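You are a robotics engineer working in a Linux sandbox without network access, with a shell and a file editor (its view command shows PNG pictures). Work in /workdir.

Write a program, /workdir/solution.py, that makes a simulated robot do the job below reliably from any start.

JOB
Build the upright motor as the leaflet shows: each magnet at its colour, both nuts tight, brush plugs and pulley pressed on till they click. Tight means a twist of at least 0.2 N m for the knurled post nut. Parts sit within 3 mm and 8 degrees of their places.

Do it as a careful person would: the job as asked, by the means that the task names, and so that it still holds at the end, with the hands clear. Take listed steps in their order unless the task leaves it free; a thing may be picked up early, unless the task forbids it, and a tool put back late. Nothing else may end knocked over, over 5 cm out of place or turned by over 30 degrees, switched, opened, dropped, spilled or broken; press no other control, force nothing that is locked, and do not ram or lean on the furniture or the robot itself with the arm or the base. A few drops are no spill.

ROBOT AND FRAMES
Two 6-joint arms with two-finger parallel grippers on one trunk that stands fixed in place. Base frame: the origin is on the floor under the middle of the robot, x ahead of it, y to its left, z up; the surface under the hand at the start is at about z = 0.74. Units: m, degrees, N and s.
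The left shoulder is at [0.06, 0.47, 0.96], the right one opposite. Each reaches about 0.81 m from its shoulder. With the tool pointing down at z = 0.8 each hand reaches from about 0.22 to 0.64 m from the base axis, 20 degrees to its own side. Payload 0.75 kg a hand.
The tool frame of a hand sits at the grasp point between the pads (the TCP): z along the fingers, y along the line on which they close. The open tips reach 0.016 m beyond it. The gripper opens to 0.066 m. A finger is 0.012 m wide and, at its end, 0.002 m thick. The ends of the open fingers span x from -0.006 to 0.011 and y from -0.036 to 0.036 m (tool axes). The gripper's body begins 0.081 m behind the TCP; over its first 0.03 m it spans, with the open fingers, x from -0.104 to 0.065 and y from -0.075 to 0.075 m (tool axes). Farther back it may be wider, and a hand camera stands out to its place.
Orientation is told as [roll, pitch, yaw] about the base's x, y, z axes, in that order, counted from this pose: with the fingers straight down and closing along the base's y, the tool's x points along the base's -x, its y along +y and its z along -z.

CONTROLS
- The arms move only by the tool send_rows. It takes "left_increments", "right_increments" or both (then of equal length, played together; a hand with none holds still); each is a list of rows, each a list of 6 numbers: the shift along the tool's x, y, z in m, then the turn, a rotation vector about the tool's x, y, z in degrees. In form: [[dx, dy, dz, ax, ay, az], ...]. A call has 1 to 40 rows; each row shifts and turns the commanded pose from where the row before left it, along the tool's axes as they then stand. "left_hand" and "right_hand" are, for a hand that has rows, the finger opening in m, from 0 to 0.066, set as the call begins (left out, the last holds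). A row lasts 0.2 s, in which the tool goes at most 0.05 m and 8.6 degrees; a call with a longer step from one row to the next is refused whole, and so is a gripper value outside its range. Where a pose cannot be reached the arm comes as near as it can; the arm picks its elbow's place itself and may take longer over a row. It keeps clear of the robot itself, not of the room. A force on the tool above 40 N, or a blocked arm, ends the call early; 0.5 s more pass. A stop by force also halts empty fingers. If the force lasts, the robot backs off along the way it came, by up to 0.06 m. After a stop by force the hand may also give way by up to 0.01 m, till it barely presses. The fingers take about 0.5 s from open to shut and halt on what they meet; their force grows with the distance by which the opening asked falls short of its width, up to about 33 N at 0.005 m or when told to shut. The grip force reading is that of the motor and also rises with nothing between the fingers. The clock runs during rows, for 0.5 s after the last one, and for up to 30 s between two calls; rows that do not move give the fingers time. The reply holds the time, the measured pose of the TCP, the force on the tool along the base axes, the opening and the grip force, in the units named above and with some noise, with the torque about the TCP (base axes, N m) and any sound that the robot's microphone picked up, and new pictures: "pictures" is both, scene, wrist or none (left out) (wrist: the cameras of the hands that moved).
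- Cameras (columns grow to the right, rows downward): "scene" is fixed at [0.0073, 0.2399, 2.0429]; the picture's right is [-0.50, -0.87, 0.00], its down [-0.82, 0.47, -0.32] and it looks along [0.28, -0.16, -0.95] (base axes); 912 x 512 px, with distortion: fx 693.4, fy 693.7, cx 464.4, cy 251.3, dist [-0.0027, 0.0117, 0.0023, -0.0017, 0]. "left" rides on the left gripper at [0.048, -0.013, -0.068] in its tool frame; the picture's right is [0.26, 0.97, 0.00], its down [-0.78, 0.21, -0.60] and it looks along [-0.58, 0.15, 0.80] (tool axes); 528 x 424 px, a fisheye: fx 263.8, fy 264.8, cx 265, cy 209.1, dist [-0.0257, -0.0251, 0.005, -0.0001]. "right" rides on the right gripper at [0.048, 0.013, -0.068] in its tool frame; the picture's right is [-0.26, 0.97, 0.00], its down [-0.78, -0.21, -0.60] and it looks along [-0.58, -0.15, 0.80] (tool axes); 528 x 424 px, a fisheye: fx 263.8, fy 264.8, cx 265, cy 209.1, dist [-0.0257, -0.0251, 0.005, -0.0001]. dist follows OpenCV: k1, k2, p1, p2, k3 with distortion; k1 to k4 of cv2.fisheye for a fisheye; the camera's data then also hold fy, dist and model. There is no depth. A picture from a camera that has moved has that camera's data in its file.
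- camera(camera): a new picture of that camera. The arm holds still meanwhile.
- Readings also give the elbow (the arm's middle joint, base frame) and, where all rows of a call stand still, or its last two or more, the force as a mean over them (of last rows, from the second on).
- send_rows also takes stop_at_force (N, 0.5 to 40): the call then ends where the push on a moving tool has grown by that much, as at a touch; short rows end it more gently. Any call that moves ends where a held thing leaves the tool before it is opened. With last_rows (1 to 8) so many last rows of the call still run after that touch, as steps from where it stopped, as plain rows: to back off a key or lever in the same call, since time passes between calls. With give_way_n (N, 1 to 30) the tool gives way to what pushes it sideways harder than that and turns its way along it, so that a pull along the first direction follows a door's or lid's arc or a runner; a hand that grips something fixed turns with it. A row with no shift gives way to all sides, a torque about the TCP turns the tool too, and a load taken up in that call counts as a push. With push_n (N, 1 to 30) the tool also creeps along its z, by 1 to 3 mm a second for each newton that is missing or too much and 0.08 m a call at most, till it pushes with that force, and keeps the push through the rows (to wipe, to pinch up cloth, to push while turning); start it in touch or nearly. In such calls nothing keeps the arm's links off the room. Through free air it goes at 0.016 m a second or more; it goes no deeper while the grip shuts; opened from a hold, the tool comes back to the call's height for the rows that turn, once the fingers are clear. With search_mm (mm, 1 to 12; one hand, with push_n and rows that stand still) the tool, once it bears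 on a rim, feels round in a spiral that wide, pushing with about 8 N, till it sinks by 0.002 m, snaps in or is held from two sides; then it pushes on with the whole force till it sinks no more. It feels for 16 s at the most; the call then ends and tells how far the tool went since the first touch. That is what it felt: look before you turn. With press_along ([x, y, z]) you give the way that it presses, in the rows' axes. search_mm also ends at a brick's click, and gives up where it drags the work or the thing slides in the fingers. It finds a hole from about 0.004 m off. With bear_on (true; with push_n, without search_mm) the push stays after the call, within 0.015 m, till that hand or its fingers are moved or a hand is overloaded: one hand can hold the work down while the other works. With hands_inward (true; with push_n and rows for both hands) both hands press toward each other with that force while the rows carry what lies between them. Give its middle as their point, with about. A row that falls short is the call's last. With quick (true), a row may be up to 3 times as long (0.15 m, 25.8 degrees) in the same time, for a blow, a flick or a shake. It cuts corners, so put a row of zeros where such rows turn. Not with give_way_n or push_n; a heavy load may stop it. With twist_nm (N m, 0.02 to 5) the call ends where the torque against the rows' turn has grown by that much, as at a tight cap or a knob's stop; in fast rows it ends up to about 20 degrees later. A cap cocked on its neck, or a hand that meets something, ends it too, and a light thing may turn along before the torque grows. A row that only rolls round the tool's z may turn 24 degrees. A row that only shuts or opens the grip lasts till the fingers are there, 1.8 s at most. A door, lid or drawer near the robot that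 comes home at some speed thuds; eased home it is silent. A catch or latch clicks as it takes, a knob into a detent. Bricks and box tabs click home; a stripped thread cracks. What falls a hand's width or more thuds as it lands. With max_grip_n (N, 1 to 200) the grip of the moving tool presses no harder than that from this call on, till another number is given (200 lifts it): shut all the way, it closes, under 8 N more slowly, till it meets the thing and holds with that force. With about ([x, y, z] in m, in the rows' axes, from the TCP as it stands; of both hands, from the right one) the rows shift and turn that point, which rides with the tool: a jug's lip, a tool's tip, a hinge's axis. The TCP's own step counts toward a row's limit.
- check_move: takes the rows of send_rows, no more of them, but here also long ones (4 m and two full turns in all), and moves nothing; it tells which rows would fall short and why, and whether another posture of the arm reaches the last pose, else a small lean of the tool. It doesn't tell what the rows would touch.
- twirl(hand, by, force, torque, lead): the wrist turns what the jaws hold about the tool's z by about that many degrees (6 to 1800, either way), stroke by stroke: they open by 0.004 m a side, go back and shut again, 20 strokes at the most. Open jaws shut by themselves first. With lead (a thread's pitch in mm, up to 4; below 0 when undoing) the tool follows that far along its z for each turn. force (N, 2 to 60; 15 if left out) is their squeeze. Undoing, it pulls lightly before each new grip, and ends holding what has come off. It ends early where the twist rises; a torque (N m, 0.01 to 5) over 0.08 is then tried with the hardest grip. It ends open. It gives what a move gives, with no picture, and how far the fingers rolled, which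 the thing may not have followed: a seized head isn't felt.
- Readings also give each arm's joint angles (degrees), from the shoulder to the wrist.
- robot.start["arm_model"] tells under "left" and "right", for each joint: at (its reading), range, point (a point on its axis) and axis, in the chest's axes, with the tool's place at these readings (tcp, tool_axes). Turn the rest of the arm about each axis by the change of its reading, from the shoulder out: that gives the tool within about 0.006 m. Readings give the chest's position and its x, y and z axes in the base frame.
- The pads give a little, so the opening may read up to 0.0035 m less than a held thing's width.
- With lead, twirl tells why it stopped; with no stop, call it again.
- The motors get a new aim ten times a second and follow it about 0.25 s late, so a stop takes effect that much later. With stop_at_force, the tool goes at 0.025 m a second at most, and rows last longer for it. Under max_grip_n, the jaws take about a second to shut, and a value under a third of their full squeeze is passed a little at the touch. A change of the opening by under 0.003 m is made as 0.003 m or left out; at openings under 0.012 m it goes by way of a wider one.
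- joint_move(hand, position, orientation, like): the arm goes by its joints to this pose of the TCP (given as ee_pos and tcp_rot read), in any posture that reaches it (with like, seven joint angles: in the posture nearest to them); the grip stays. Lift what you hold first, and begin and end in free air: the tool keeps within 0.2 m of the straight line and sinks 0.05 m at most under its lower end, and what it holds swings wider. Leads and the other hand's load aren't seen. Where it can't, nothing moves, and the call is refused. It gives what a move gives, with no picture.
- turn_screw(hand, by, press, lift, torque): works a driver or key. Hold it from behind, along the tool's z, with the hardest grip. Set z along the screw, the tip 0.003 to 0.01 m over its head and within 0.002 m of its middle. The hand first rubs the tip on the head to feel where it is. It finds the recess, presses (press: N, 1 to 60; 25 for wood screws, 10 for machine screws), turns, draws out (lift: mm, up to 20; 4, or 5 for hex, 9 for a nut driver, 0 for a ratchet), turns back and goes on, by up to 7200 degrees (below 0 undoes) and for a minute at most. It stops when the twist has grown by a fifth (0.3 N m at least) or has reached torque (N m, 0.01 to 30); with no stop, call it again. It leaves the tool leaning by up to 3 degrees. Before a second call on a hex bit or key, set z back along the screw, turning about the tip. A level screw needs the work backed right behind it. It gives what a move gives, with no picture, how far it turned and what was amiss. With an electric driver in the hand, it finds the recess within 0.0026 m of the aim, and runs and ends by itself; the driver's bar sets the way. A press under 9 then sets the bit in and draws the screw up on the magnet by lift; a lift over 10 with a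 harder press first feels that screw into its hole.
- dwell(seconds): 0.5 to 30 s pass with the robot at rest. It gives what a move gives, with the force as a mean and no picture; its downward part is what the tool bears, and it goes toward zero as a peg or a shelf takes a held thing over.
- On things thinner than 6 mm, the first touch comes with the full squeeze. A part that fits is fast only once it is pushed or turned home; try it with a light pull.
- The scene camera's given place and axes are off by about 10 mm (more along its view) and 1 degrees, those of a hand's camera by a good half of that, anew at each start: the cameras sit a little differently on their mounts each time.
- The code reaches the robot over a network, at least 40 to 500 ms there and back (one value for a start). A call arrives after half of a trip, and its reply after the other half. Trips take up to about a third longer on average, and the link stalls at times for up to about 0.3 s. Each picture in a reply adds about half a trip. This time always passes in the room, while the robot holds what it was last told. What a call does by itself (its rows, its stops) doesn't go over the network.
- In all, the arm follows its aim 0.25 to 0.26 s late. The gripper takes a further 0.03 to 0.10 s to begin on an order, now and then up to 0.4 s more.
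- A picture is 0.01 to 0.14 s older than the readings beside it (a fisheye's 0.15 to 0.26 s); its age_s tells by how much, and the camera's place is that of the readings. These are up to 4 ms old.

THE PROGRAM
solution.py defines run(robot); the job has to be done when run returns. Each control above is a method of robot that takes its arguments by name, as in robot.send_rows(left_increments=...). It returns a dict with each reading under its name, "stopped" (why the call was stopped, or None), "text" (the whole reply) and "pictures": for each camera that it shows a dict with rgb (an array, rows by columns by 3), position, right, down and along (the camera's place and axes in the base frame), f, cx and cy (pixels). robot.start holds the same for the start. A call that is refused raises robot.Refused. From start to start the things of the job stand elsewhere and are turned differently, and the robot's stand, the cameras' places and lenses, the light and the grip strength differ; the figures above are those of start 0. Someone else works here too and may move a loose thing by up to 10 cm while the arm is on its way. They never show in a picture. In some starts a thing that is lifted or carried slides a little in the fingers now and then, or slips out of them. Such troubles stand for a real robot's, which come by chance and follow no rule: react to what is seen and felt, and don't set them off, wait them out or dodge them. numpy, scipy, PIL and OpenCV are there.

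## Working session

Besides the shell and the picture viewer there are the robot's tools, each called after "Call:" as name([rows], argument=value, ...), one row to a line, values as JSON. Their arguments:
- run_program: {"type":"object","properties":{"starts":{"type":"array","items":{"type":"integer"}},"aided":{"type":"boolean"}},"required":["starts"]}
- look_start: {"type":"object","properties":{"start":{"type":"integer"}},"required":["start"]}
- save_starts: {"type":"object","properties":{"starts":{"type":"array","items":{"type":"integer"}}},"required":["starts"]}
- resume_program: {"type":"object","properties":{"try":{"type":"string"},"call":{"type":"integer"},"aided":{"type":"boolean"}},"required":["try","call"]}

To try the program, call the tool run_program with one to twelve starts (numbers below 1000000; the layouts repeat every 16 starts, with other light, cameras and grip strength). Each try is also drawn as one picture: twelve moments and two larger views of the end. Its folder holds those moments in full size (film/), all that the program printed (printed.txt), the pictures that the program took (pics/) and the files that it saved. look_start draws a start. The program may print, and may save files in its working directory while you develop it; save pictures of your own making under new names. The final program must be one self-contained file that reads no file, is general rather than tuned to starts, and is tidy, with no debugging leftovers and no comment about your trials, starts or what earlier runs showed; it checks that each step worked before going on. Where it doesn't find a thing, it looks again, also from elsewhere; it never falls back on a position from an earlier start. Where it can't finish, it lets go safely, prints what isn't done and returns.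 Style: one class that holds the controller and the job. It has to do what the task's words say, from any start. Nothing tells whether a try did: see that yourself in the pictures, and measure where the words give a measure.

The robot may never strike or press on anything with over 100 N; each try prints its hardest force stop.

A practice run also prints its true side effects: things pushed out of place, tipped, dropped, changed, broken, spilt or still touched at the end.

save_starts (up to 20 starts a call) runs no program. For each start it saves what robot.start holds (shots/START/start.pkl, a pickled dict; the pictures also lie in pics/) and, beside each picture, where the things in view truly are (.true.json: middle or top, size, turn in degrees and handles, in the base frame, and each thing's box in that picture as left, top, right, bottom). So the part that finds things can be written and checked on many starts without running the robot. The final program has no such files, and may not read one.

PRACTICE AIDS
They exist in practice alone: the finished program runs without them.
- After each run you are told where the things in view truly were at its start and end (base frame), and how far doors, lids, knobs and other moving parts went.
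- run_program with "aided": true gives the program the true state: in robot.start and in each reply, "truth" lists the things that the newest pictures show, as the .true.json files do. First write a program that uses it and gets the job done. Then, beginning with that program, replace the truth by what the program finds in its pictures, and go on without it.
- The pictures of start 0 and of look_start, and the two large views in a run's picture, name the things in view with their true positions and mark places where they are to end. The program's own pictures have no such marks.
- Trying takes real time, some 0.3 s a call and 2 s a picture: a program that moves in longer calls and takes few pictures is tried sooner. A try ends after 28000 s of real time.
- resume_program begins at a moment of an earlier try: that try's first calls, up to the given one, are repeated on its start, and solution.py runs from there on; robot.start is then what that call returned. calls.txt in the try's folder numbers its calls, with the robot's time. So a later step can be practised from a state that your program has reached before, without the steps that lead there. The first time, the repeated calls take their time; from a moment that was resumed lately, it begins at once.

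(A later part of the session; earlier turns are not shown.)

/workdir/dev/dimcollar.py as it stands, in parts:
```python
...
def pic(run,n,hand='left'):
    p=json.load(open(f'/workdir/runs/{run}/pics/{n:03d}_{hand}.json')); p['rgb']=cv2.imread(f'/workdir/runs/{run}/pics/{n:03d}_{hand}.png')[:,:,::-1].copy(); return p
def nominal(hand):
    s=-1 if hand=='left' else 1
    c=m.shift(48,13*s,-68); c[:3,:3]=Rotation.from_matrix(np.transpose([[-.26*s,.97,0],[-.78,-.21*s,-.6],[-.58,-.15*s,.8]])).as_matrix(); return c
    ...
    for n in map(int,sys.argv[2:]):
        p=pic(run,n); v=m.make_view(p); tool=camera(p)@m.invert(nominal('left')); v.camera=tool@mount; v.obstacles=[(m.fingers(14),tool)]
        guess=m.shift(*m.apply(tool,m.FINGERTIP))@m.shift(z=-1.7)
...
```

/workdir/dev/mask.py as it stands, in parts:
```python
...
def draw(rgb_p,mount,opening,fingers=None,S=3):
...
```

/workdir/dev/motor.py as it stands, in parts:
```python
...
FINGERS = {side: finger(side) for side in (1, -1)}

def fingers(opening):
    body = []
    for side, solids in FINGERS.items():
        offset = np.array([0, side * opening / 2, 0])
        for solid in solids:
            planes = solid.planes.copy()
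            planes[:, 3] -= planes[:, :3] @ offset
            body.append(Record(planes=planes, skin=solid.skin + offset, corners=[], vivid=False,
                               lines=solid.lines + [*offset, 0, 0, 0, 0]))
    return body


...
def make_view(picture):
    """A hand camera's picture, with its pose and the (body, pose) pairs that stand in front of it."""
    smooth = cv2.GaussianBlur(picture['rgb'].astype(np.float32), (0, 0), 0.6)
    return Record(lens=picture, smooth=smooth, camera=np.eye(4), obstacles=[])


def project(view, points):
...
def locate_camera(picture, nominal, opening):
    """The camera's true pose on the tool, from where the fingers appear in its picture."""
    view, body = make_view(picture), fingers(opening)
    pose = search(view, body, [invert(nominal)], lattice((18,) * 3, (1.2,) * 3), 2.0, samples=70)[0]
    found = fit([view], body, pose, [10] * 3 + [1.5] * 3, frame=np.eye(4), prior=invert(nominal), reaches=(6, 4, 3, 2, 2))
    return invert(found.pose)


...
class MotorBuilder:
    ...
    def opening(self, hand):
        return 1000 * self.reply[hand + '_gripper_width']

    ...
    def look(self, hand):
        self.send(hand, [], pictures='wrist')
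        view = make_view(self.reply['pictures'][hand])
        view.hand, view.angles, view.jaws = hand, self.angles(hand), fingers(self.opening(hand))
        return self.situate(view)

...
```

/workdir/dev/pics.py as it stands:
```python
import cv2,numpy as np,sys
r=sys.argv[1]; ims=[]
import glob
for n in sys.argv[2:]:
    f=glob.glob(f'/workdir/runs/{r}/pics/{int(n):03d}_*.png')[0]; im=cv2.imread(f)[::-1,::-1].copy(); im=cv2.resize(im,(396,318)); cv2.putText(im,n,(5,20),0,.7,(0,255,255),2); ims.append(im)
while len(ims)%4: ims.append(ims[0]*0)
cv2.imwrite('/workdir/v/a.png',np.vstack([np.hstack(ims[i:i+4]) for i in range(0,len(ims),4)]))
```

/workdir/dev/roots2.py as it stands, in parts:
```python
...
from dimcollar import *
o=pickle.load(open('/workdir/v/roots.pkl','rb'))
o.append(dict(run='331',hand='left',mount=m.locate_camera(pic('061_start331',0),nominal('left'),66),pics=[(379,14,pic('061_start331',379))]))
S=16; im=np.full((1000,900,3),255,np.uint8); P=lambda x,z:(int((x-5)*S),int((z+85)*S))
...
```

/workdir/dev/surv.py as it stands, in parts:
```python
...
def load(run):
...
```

View /workdir/v/a.png

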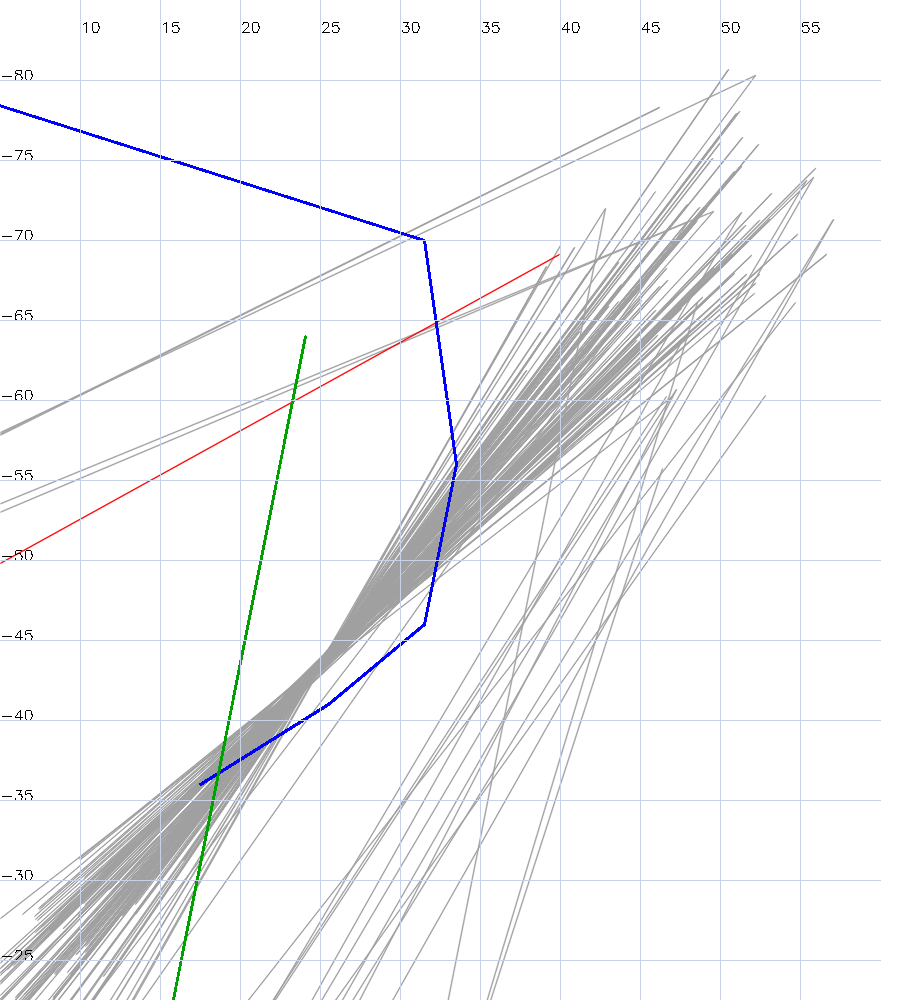

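```bash
cd /workdir && grep -n "def fingers" -A12 src/*.py | head -20; grep -n "view.jaws = \|view.jaws=" src/*.py; cat dev/ed.py; ./py - <<'E'
import re,glob
for f in glob.glob('/workdir/src/*.py'):
    s=open(f).read(); t=s
    t=t.replace('''def fingers(opening):
    body = []
    for side, solids in FINGERS.items():
        offset = np.array([0, side * opening / 2, 0])
        for solid in solids:
''','''def fingers(opening, snug=False):
    """Both fingers. Their roots have room to spare, unless they are to be snug so as to hide no more than they do."""
    body = []
    for side, solids in FINGERS.items():
        for solid, trim in zip(solids, (0, snug)):
            offset = np.array([-3.8 * trim, side * (opening / 2 + 0.8 * trim), 0])
''')
    t=t.replace("fingers(self.opening(hand))\n        return self.situate","fingers(self.opening(hand), snug=True)\n        return self.situate")
    if t!=s: open(f,'w').write(t); print('changed',f)
E
./build; cat > dev/mask2.py <<'E'
from mask import *
o=pickle.load(open('/workdir/v/roots.pkl','rb'))
o.append(dict(run='331',hand='left',mount=m.locate_camera(pic('061_start331',0),nominal('left'),66),pics=[(379,13.6,pic('061_start331',379))]))
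ims=[]
for i in (-1,50,59,74,33,1,62,26):
    d=o[i]; n,op,p=d['pics'][0]; im=draw(p,d['mount'],op,lambda w:m.fingers(w,True),S=2)
    v=m.make_view(p); v.camera=d['mount']; u=m.project(v,m.FINGERTIP); x,y=((np.array([528,424])-u)*2).astype(int)
    im=im[max(y-280,0):,max(x-200,0):][:400,:400].copy(); cv2.putText(im,f"{d['run']} {op:.1f} {d['mount'][:3,3].round()}",(4,14),0,.45,(0,255,255),1); ims.append(im)
cv2.imwrite('/workdir/v/a.png',np.vstack([np.hstack(ims[:4]),np.hstack(ims[4:])]))
E
./py dev/mask2.py
```

```text
src/b_shapes.py:159:def fingers(opening):
src/b_shapes.py-160-    body = []
src/b_shapes.py-161-    for side, solids in FINGERS.items():
src/b_shapes.py-162-        offset = np.array([0, side * opening / 2, 0])
src/b_shapes.py-163-        for solid in solids:
src/b_shapes.py-164-            planes = solid.planes.copy()
src/b_shapes.py-165-            planes[:, 3] -= planes[:, :3] @ offset
src/b_shapes.py-166-            body.append(Record(planes=planes, skin=solid.skin + offset, corners=[], vivid=False,
src/b_shapes.py-167-                               lines=solid.lines + [*offset, 0, 0, 0, 0]))
src/b_shapes.py-168-    return body
src/b_shapes.py-169-
src/b_shapes.py-170-
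src/b_shapes.py-171-HOUSING = [convex([(x, side * y, z) for x, y, z in corners for side in (1, -1)]) for corners in (
src/e_control.py:101:        view.hand, view.angles, view.jaws = hand, self.angles(hand), fingers(self.opening(hand))
import re
def sub(f,a,b,n=1):
    p='/workdir/src/'+f+'.py'; s=open(p).read(); assert s.count(a)>=1,(f,a); assert n==0 or s.count(a)==n,(f,a,s.count(a)); open(p,'w').write(s.replace(a,b))
def between(f,a,b,new):
    p='/workdir/src/'+f+'.py'; s=open(p).read(); i=s.index(a); j=s.index(b,i+1); open(p,'w').write(s[:i]+new+s[j:])
changed /workdir/src/b_shapes.py
changed /workdir/src/e_control.py
```

View /workdir/v/a.png

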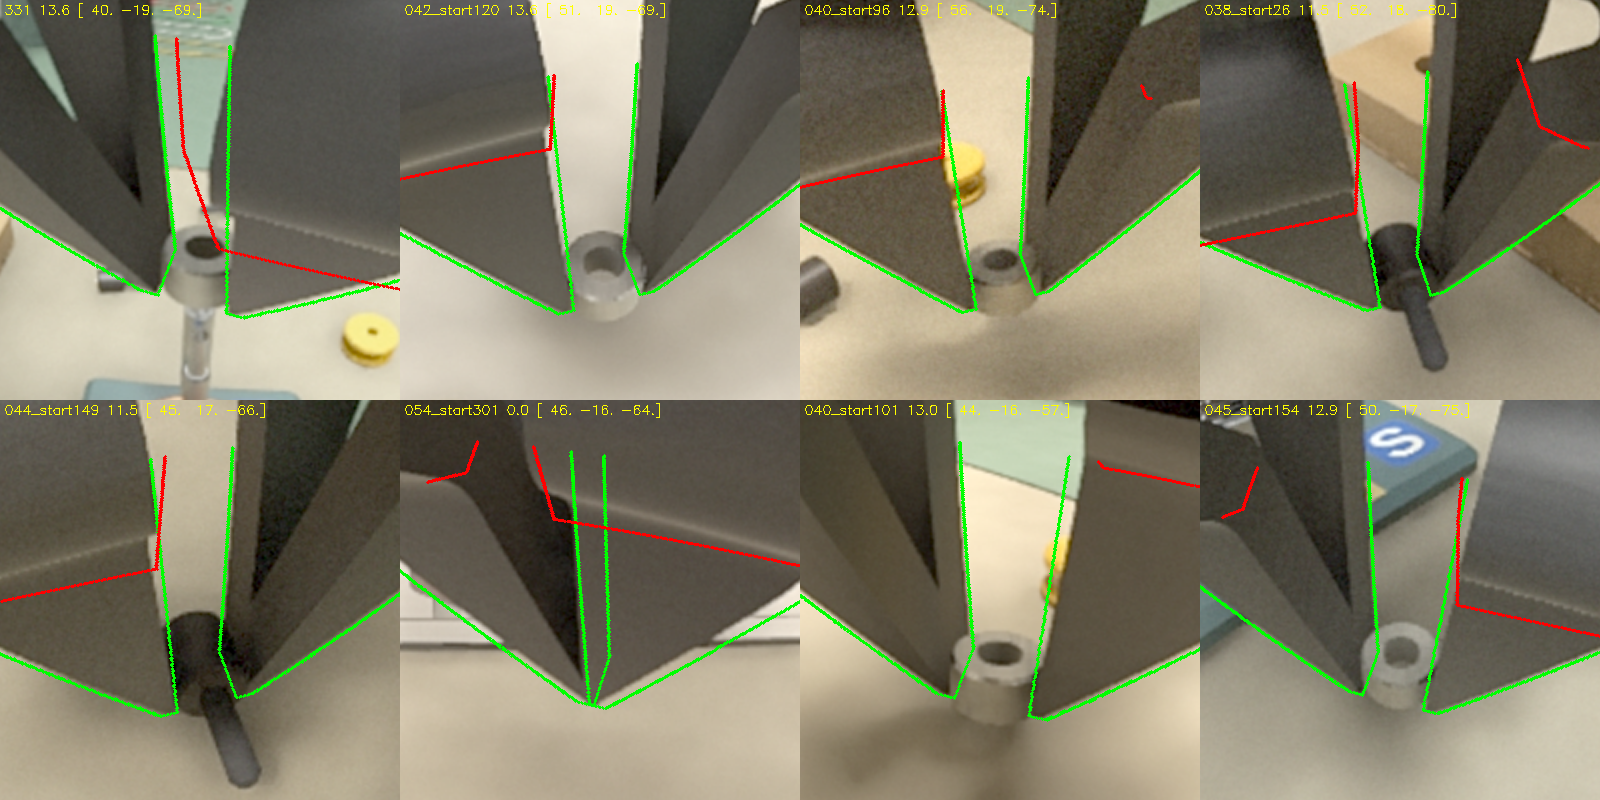

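```bash
cd /workdir && sed -i 's/-3.8 \* trim, side \* (opening \/ 2 + 0.8 \* trim)/-5.4 * trim, side * (opening \/ 2 + 0.8 * trim)/' src/b_shapes.py && ./build && ./py dev/mask2.py && cp v/a.png v/b.png && sed -i 's/m.fingers(14)/m.fingers(13.3,True)/' dev/dimcollar.py && ./py dev/dimcollar.py 061_start331 204 210 213 214 216 231 237 240 259 265 269 272 286 292 296 374 379 382 385 399 404 408 318 322 351
```

```text
[-7.95  5.63  2.85  0.56  0.58  0.13]
204 0.64 60 [ 0.62  0.77 19.25] tilt 1.2 weak 0.12 off 0.22
210 0.77 71 [ 1.76  0.02 16.57] tilt 2.1 weak 0.06 off 0.11
213 0.81 69 [ 1.55  0.1  16.98] tilt 2.5 weak 0.04 off 0.12
214 0.82 69 [ 1.62  0.06 16.88] tilt 2.3 weak 0.04 off 0.1
216 0.77 68 [ 1.52  0.07 17.16] tilt 2.7 weak 0.09 off 0.06
231 0.73 71 [ 1.96  0.12 16.66] tilt 1.7 weak 0.1 off 0.1
237 0.68 71 [ 1.93  0.09 16.87] tilt 2.0 weak 0.07 off 0.19
240 0.66 68 [ 1.37  0.41 18.21] tilt 3.4 weak 0.06 off 0.24
259 0.87 67 [ 1.48 -0.18 16.31] tilt 1.0 weak 0.02 off 0.05
265 0.88 65 [ 1.33 -0.17 16.52] tilt 1.1 weak 0.01 off 0.05
269 0.84 65 [ 1.34 -0.14 16.5 ] tilt 1.6 weak 0.01 off 0.1
272 0.78 66 [ 1.44 -0.11 16.71] tilt 1.2 weak 0.06 off 0.07
286 0.82 60 [ 2.16  0.62 19.73] tilt 1.0 weak 0.0 off 0.15
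292 0.84 63 [ 2.91  0.21 18.37] tilt 1.5 weak 0.06 off 0.06
296 0.89 64 [ 3.12  0.05 18.12] tilt 1.1 weak 0.03 off 0.05
374 0.94 60 [ 1.46  0.52 21.16] tilt 1.5 weak 0.02 off 0.03
379 0.88 62 [ 2.3  -0.03 19.82] tilt 1.0 weak 0.0 off 0.11
382 0.89 61 [ 2.66 -0.24 19.07] tilt 1.3 weak 0.03 off 0.07
385 0.92 60 [ 1.58  0.54 21.02] tilt 2.5 weak 0.0 off 0.07
399 0.66 69 [ 2.88  0.54 20.04] tilt 3.1 weak 0.19 off 0.11
404 0.71 72 [ 3.53  0.1  18.38] tilt 3.0 weak 0.07 off 0.18
408 0.70 71 [ 3.47  0.19 18.56] tilt 3.1 weak 0.11 off 0.12
318 0.81 61 [-0.21  1.04 20.88] tilt 2.6 weak 0.02 off 0.1
322 0.77 62 [ 0.28  0.63 19.31] tilt 2.7 weak 0.03 off 0.15
351 0.74 72 [ 2.74 -0.02 18.07] tilt 1.9 weak 0.04 off 0.15
```

View /workdir/v/b.png

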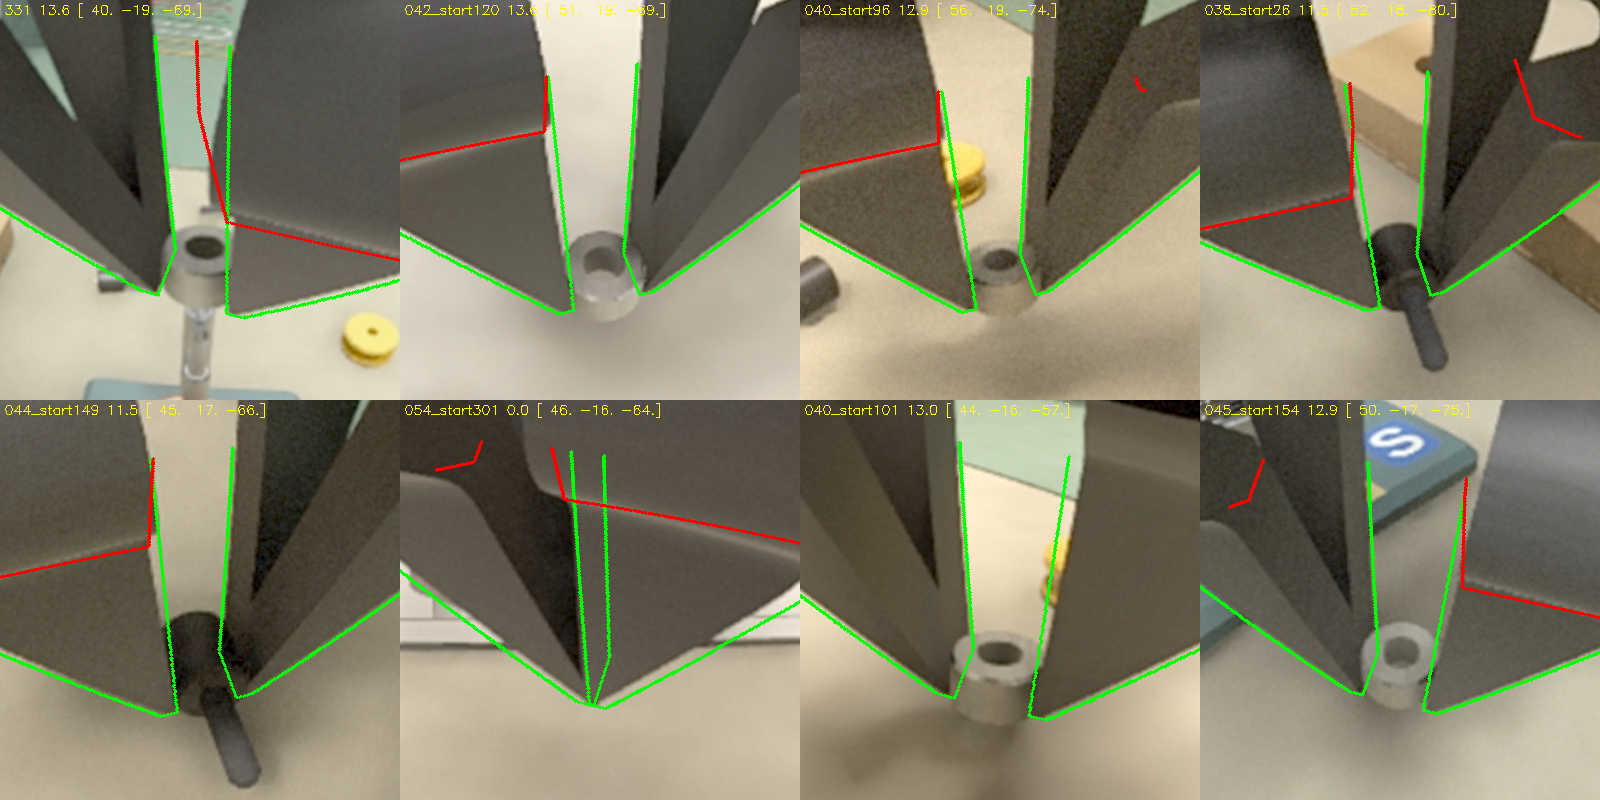

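View /workdir/v/a.png

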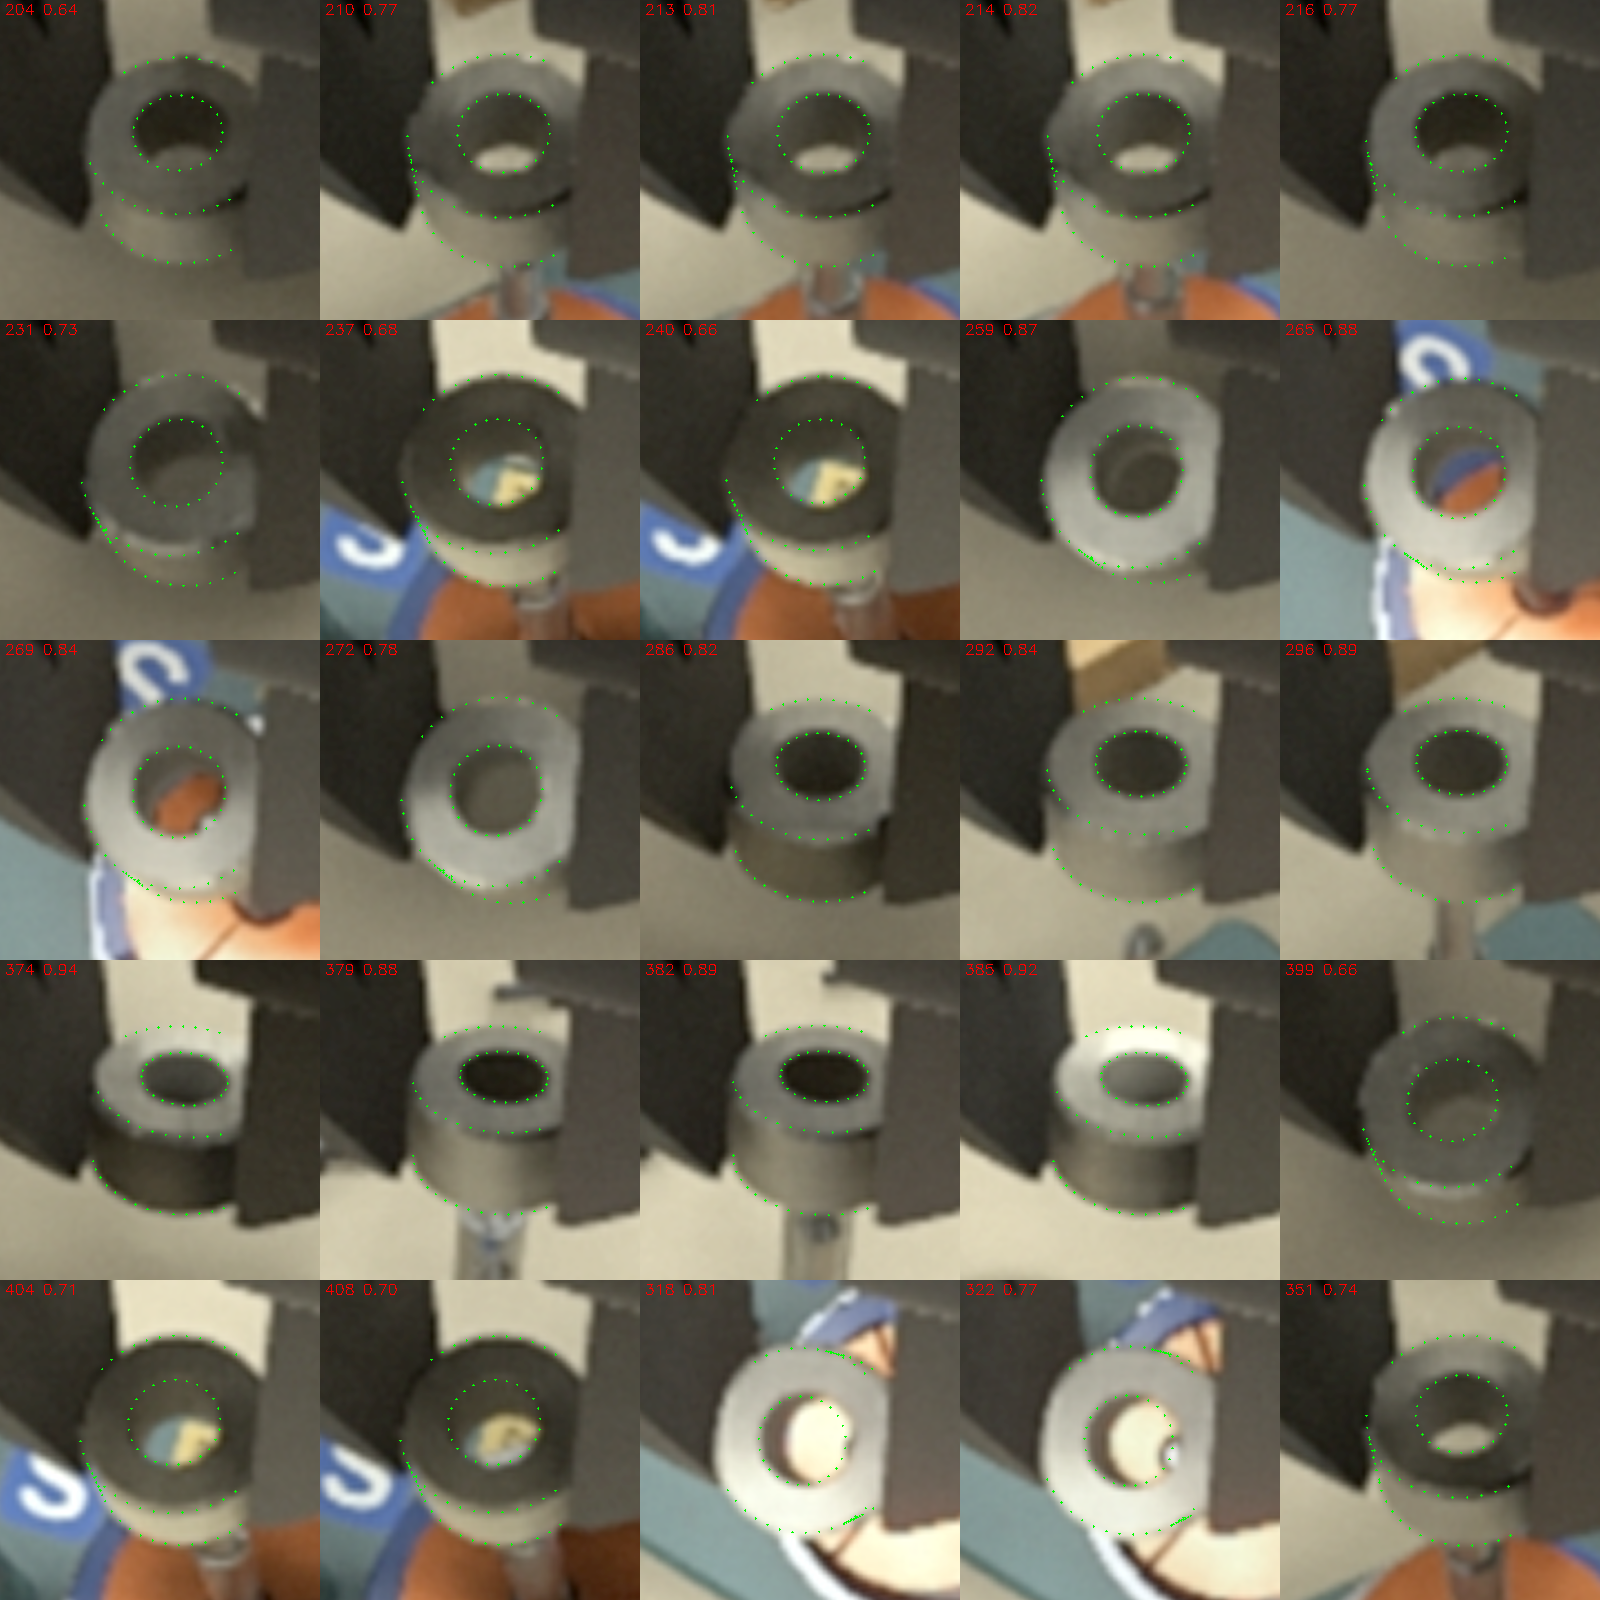

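```bash
cd /workdir; python3 - <<'E'
import glob
T={int(l.split()[0]):float(l.split()[1]) for l in open('/workdir/runs/061_start321/calls.txt')}
print(' '.join(f"{int(f.split('/')[-1][:3])}{f.split('_')[-1][0]}:{T.get(int(f.split('/')[-1][:3]),0):.0f}" for f in sorted(glob.glob('/workdir/runs/061_start321/pics/*.png')) if T.get(int(f.split('/')[-1][:3]),0)>700))
E
sed -n 1728,1843p solution.py
```

```text
262r:702 267r:713 272r:725 278r:752 284r:764 292r:786 299r:800 319r:848 324l:860 327l:866 334l:882 339l:892 343l:904 354l:934 357l:939 369l:972 372l:978 386l:1008 390l:1012 392l:1016 394l:1026 396l:1031 398l:1034 400l:1036 403l:1040 406l:1045 411l:1059 415l:1064 419l:1076 425l:1085 429l:1090 439l:1137 453l:1182 466l:1199 480l:1238 485l:1255 489l:1264 493l:1271 497l:1277 522l:1327 527r:1333 529r:1335 534r:1346 538r:1362 541r:1369 548r:1385 551r:1393 557r:1415 570r:1450 583r:1487 592r:1511 599r:1534 609r:1572 619r:1595 630r:1656 633r:1672 635r:1678 637r:1681 639r:1692 641r:1694 643r:1696 645r:1699 647r:1702 649r:1704 651r:1707 653r:1710 656r:1714 659l:1717 661l:1720 663l:1723 665l:1725 667l:1728 669l:1730 671l:1733 673l:1736 675l:1738 677l:1741 679l:1743 684r:1752 690r:1769 696r:1785 743r:1902 746r:1907 749r:1919 755r:1932 760r:1943 765r:1952 778r:1992 782r:1998 785r:2009 791r:2020 794r:2024
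    def press(self, hand, point, most):
        """Presses down ever harder at a point on the tool until something clicks, then eases off without pulling."""
        q, start = self.aims(hand), self.angles(hand)
        for force in range(5, most + 1, 5):
            if self.clicked or not self.send(hand, [self.loaded(hand, q, point, force)], rest=2, may_stop=True):
                break
        q = q + self.angles(hand) - start
        self.send(hand, [self.loaded(hand, q, point, rest) for rest in (force / 2, force / 4, 1.5)], may_stop=True)

    def press_home(self, part):
        """Presses on a part with the fingertips; they straddle the shaft that comes through the pulley."""
        top, opening = [0, 0, 2 * part.kind.middle[2]], 9 if part.kind is PULLEY else 0
        hand, tool = self.stance_over(part, apply(part.pose, top), opening)
        self.make_way_for(hand)
        self.travel(hand, self.reachable(hand, shift(z=30) @ tool), 40)
        self.gap_under(part, self.look(hand))
        tool = shift(*apply(part.pose, top) - apply(tool, TOE)) @ tool
        self.glide(hand, shift(z=9) @ tool, opening=opening)
        self.settle(hand, shift(z=9) @ tool, tries=7)
        self.glide(hand, shift(z=-2) @ tool, pace=2)
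        self.press(hand, TOE, 45)
        self.lift(hand, 40)
        self.squeeze(hand, 40)
        self.check_seated(hand, part, 0)
        if not self.clicked:
            raise RuntimeError(f'the {part.name} has not clicked')

    # ---------------------------------------------------------- the nuts

    def nut_stance(self, hand, nut, height):
        """Tool pose with the wrist's axis through a nut and the fingertips at a height, as upright as the arm reaches."""
        shoulder, at = self.arms[hand].shoulder, apply(self.foot, [*nut.seat[:2, 3], height])
        lean = np.degrees(np.arcsin(max(length(at[:2] - shoulder[:2]) - 582, 0) / (WRIST_TO_TCP + FINGERTIP[2])))
        return shift(*at) @ turn('z', heading(at - shoulder)) @ turn('y', -lean) @ POINTING_DOWN @ shift(z=-FINGERTIP[2])

    def leave_nut(self, hand, nut, why):
        self.squeeze(hand, NUT_OPENING + 6)
        self.lift(hand, 30)
        raise RuntimeError(f'the fingers {why} the {nut.name}')

    def wind_back(self, hand, nut, angle, point):
        """Opens, turns the wrist back to an angle and brings a point on the tool back into the nut."""
        for attempt in range(4):
            off = apply(self.tool(hand), point) - apply(self.foot @ nut.seat, [0, 0, 7.5])
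            if attempt and length(off) < 2:
                break
            q = self.steer(hand, self.aims(hand), point, -0.5 * off)
            self.send(hand, [q], opening=NUT_OPENING)
            if self.roll(hand, angle - q[5], 23, wait=3 if attempt else 0, twist_nm=0.1):
                self.leave_nut(hand, nut, 'have caught on')

    def tighten(self, hand, nut):
        """Turns a nut with the hardest grip, pressing down to hold the foot. Tells the highest twist that it has taken."""
        self.wind_back(hand, nut, -38, np.array([2.2, 0, 14]))
        self.roll(hand, 10, 4)
        friction, twists = self.wrist_torque(hand), [0.0]
        self.squeeze(hand, 0, max_grip_n=200)
        q = self.aims(hand)
        self.send(hand, [self.loaded(hand, q, FINGERTIP, 6)], rest=2)
        while len(twists) < 12 and max(twists) < AMPLE_TWIST and self.opening(hand) > NUT.width - 4:
            self.roll(hand, 4.5, 1.6)
            twists.append(self.wrist_torque(hand) - friction)
        self.send(hand, [np.r_[q[:5], self.angles(hand)[5]]], may_stop=True)
        self.squeeze(hand, NUT_OPENING)
        return max(twists)

    def start_thread(self, hand):
        """Gives a nut its first turn under a light push, for until it is on its thread it would rise with the arm."""
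        arm = self.arms[hand]
        upward = max(arm.command[2, 3] - self.reading(hand)[2, 3] - 2.5, 0)
        q = joints(arm.shoulder, shift(z=-upward) @ arm.command)
        self.send(hand, [q])
        self.squeeze(hand, 0, max_grip_n=9)
        self.send(hand, [self.loaded(hand, q, FINGERTIP, 3)])
        stopped = self.roll(hand, 280, 14, twist_nm=0.06)
        self.send(hand, [np.r_[q[:5], self.aims(hand)[5]]], rest=0)
        return stopped

    def run_down(self, hand, nut):
        """Turns a nut in strokes until it is down on the bridge: lightly at first, then firmly enough to feel it land."""
        signs = 0
        for _ in range(16):
            self.wind_back(hand, nut, -140, np.array([0, 0, 16.0]))
            gap = self.gap_under(nut, self.look(hand))
            if gap == np.inf:
                self.check_seated(hand, nut, NUT.proud)
                raise RuntimeError(f'the {nut.name} was out of sight')
            signs += gap < 0.3
            if gap > NUT.proud - 1:
                stopped = self.start_thread(hand)
            else:
                grip, step, twist = (9, 14, 0.06) if gap > 2.8 else (24, 9, 0.08)
                stopped = self.roll(hand, 280, step, wait=7, opening=0, max_grip_n=grip, twist_nm=twist)
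            if self.opening(hand) < NUT.width - 2.2:
                self.leave_nut(hand, nut, 'have slipped off')
            if stopped and gap < 2.5 or signs > 2:
                return
        raise RuntimeError(f'the {nut.name} does not run down')

    def screw_down(self, nut):
        hand = self.nearer_hand(nut.pose)
        self.make_way_for(hand)
        self.travel(hand, self.reachable(hand, self.nut_stance(hand, nut, 118), 594), NUT_OPENING)
        self.refit_motor(self.look(hand))
        self.glide(hand, self.nut_stance(hand, nut, 95), pace=4)
        self.settle(hand, self.nut_stance(hand, nut, 95), 1.5)
        self.roll(hand, -140 - self.aims(hand)[5], 23, wait=3)  # the arm sags onto its aim while the wrist turns
        self.run_down(hand, nut)
        tight = any(self.tighten(hand, nut) >= twist for twist in (AMPLE_TWIST, 1.25 * TIGHT_TWIST, TIGHT_TWIST))
        self.lift(hand, 30)
        self.check_seated(hand, nut, 0)
        if not tight:
            raise RuntimeError(f'the {nut.name} is not tight')

    # ---------------------------------------------------------- the job
```

```bash
cd /workdir && python3 dev/pics.py 061_start321 354 357 369 372 386 390 392 406 429 439 522 551 557 570 583 592 599 609 619 630 633 635 637 684
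```

```text
(no output)
```

View /workdir/v/a.png

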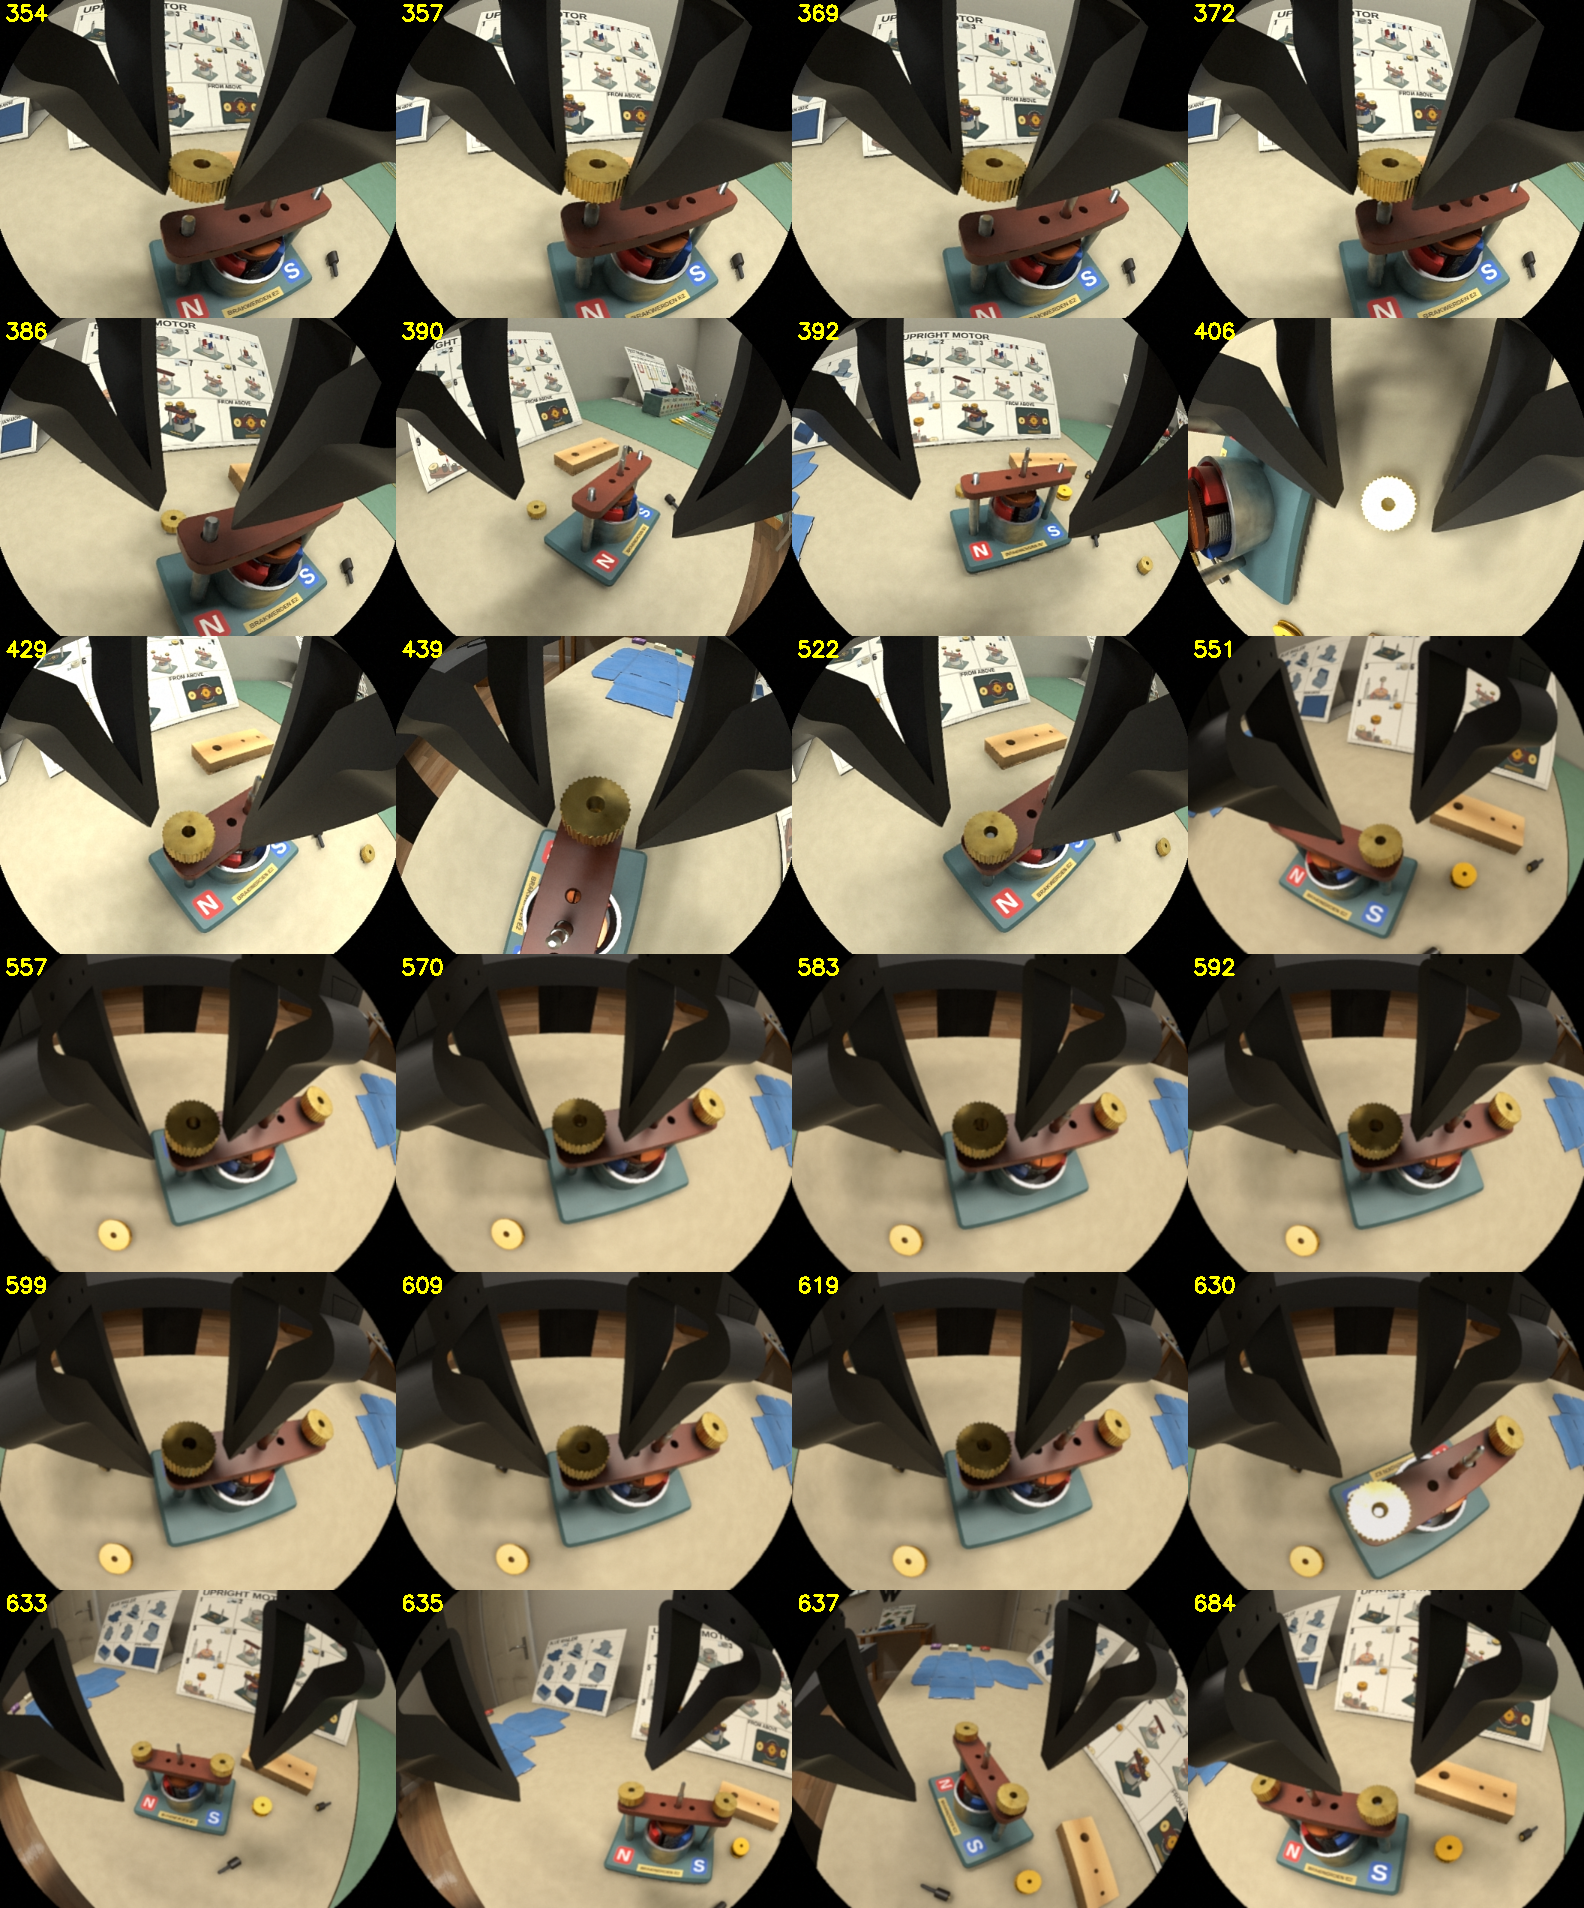

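```bash
cd /workdir && sed -n 605,632p runs/061_start321/calls.txt | awk '{printf "%s:%s ",$1,$2}'; echo; sed -n 372,387p runs/061_start321/calls.txt | awk '{printf "%s:%s ",$1,$2}'; echo; sed -n 1633,1695p solution.py; sed -n 1478,1503p solution.py;  sed -n 938,950p solution.py; sed -n 1040,1068p solution.py
```

```text
605:1558.2 606:1563.1 607:1564.0 608:1571.1 609:1571.9 610:1575.1 611:1576.0 612:1579.6 613:1580.5 614:1584.3 615:1585.2 616:1589.2 617:1590.1 618:1593.8 619:1594.6 620:1598.5 621:1599.4 622:1633.8 623:1642.5 624:1645.0 625:1645.8 626:1648.5 627:1651.0 628:1653.7 629:1654.7 630:1655.6 631:1656.5 632:1671.1 
372:978.0 373:979.1 374:981.6 375:984.1 376:985.0 377:986.7 378:994.8 379:995.6 380:997.9 381:1000.4 382:1003.0 383:1004.1 384:1005.0 385:1006.1 386:1007.6 387:1008.6 
    def thread(self, hand, place, play, depth, doubt, pecks):
        """Pecks about a true point, ever deeper, until the held part's lower end sinks in or shifts in the fingers.

        The point lies at a depth below the part's first mouth.
        """
        arm, part, width = self.arms[hand], self.arms[hand].held, self.opening(hand)
        point, spots = invert(part.grip)[:3, 3], lattice((4.5, 4.5), (0.3, 0.3))
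        sight = (self.tool(hand)[:3, :3] @ SIGHT)[:2]
        vague = (0.45 / (sight @ sight + 1e-6) + 0.4) * (spots @ sight) ** 2
        belief = np.exp(-0.5 * (length(spots) ** 2 - vague) / doubt ** 2)
        nearby = length(spots[:, None] - spots) < play
        q, guided = self.aims(hand), depth > 0
        lift = min(depth + 9, 27) if guided else 27
        for _ in range(3):
            self.bounce(hand, q, max(lift - 8, 17), guided)
            at = self.carried(hand)[:3, 3] - place
            if length(at[:2]) < 1.8:
                break
            q = self.steer(hand, q, point, np.r_[-0.7 * at[:2], 0])
        q = joints(arm.shoulder, shift(z=-5.2 - at[2]) @ arm.command)
        for _ in range(max(round(pecks * 0.9 / play), 3)):
            aim = spots[(nearby @ belief).argmax()]
            q = self.steer(hand, q, point, np.r_[0.7 * (aim - at[:2]), -0.4])
            self.bounce(hand, q, lift, guided)
            if -2.3 < self.carried(hand)[2, 3] - place[2] < -1.1:
                self.send(hand, [joints(arm.shoulder, shift(z=-4) @ arm.command)], give_way_n=30)
            at = self.carried(hand)[:3, 3] - place
            if at[2] < -2.3:
                excess = at[:2] * max(1 - 0.7 * play / length(at[:2]), 0)
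                part.grip = invert(shift(*-excess) @ self.carried(hand)) @ self.tool(hand)
                return True
            if abs(self.opening(hand) - width) > 0.5:
                break
            belief *= 1 - 0.8 * np.exp(-0.5 * (length(spots - at[:2]) / (0.6 * play)) ** 2)
        return False

    def lower(self, hand, goal):
        """Lowers the held part toward a true pose, and tells how far above it the part has stayed."""
        self.glide(hand, shift(*goal[:3, 3] - self.carried(hand)[:3, 3]) @ self.tool(hand), pace=3)
        return self.carried(hand)[2, 3] - goal[2, 3]

    def slide(self, hand, goal):
        """Steers the held part's lower end down a slant to a true point."""
        arm, start = self.arms[hand], self.carried(hand)[:3, 3]
        for aim in np.linspace(start, goal, 9)[1:]:
            q = joints(arm.shoulder, shift(z=(goal[2] - start[2]) / 8) @ arm.command)
            way = 0.8 * (aim - self.carried(hand)[:3, 3]) * [1, 1, 0]
            self.send(hand, [self.steer(hand, q, invert(arm.held.grip)[:3, 3], way)])

    def enter(self, hand, seat, doubt, pecks):
        """Takes the held part through its mouths and down to its seat. Tells whether it has got there."""
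        part = self.arms[hand].held
        for mouth in part.mouths:
            depth = part.mouths[0].height - mouth.height
            if depth and self.lower(hand, self.over_seat(seat, mouth, 3)) > 6:
                return False
            if not self.thread(hand, self.over_seat(seat, mouth)[:3, 3], mouth.play, depth, doubt, pecks):
                return False
        if part.kind.drift:
            self.slide(hand, apply(self.foot @ seat, [part.kind.drift, 0, -1]))
            return self.carried(hand)[2, 3] < self.table + KEY_TOP - 0.4
        return self.lower(hand, self.over_seat(seat, mouth, seat[2, 3] + part.kind.proud - 3 - mouth.height)) < 7


    def gap_under(self, part, view):
        """Measures how far above its seat a part stands in the motor; infinite if it is not seen there."""
        self.refit_motor(view)
        seat, others = self.foot @ part.seat, self.scenery(part)
        poses = [search(view, part.kind.body, [shift(z=z) @ seat], lattice((2, 2, 1), (0.5, 0.5, 1)), 1.0, others)[0]
                 for z in (0, 3, 6, 9)]
        spread = [0.4, 0.4, 3, 2, 2, 0.01 if part.kind.spins is ALL_ROUND else 4]
        found = best_fit([view], part.kind.body, poses, spread, others, prior=seat)
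        if found.support < 0.62 or found.seen < 20 or not lines_up(part.kind, seat, found.pose):
            return np.inf
        part.pose = found.pose
        return found.pose[2, 3] - seat[2, 3]

    def check_seated(self, hand, part, proud):
        """Checks from where the hand is, and if need be from elsewhere, that a part is down on its seat."""
        gap = self.gap_under(part, self.look(hand))
        for bearing in (-15, 20):
            if gap > proud + 2.6:
                gap = min(gap, self.gap_under(part, self.look_at(hand, self.foot[:2, 3], 215, bearing, 40)))
        if gap == np.inf:
            self.lose(part, self.foot, 'is not on its seat')
        if gap > proud + 2.6:
            part.fitted = False
            raise RuntimeError(f'the {part.name} stands {gap:.0f} mm above its seat')

        return True

    def roll(self, hand, angle, step, wait=0, **options):
        """Turns the wrist alone, after waiting some rows for the fingers. Tells why it was stopped, if it was."""
        q, count = self.aims(hand), int(abs(angle) / step) + 1
        each = round(angle / count, 2)
        stopped = self.play(hand, [[0] * 6] * wait + [[0, 0, 0, 0, 0, each]] * count,
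                            self.arms[hand].command @ turn('z', each * count), **options)
        if stopped:
            self.send(hand, [np.r_[q[:5], self.angles(hand)[5]]], rest=0, may_stop=True)
        return stopped

    def squeeze(self, hand, opening, **options):

    def steer(self, hand, q, point, way, spin=0.0):
        """Joint angles that move a point on the tool a short way and spin the tool, by the joints that follow best."""
        shoulder = self.arms[hand].shoulder
        at = forward(shoulder, q) @ shift(*point)
        rates = np.transpose([to_six(invert(at) @ forward(shoulder, q + 0.01 * unit) @ shift(*point)) for unit in np.eye(6)])
        wanted = np.r_[way @ at[:3, :3] * 4 / max(length(way), 4), spin]
        return q + JOINT_READINESS * np.linalg.lstsq(100 * rates[[0, 1, 2, 5]] * JOINT_READINESS, wanted, rcond=None)[0]

    def bounce(self, hand, q, height=22.0, guided=False):
        """Comes down onto the joint angles from above, which takes up the play and repeats better than a small step.

        A part that is guided on its way must not swing aside, so the wrist waits while the shoulder takes up its slack.
        """
        shoulder, slack = self.arms[hand].shoulder, SHOULDER_SLACK * np.eye(6)[1]
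        up = joints(shoulder, self.reachable(hand, shift(z=height - 12 * guided) @ forward(shoulder, q), 600)) - q
        if guided:
            path = [q - slack, q + up - slack, q + up - slack] + [q + share * up for share in (1, 0.65, 0.4, 0.2, 0)]
        else:
            path = [q + share * up for share in (1, 1, 1, 0.7, 0.45, 0.3, 0.15, 0)]
        self.send(hand, path, give_way_n=30)

    def loaded(self, hand, q, point, force):
        """Joint aims that make the arm, stopped at the angles q, press down with a force at a point on the tool."""
        shoulder = self.arms[hand].shoulder
        levers = [apply(forward(shoulder, q + 0.01 * unit) - forward(shoulder, q), point)[2] for unit in np.eye(6)]
        return q - np.degrees(force * np.array(levers) / np.radians(10) / JOINT_STIFFNESS)

    # ---------------------------------------------------------- planning
```

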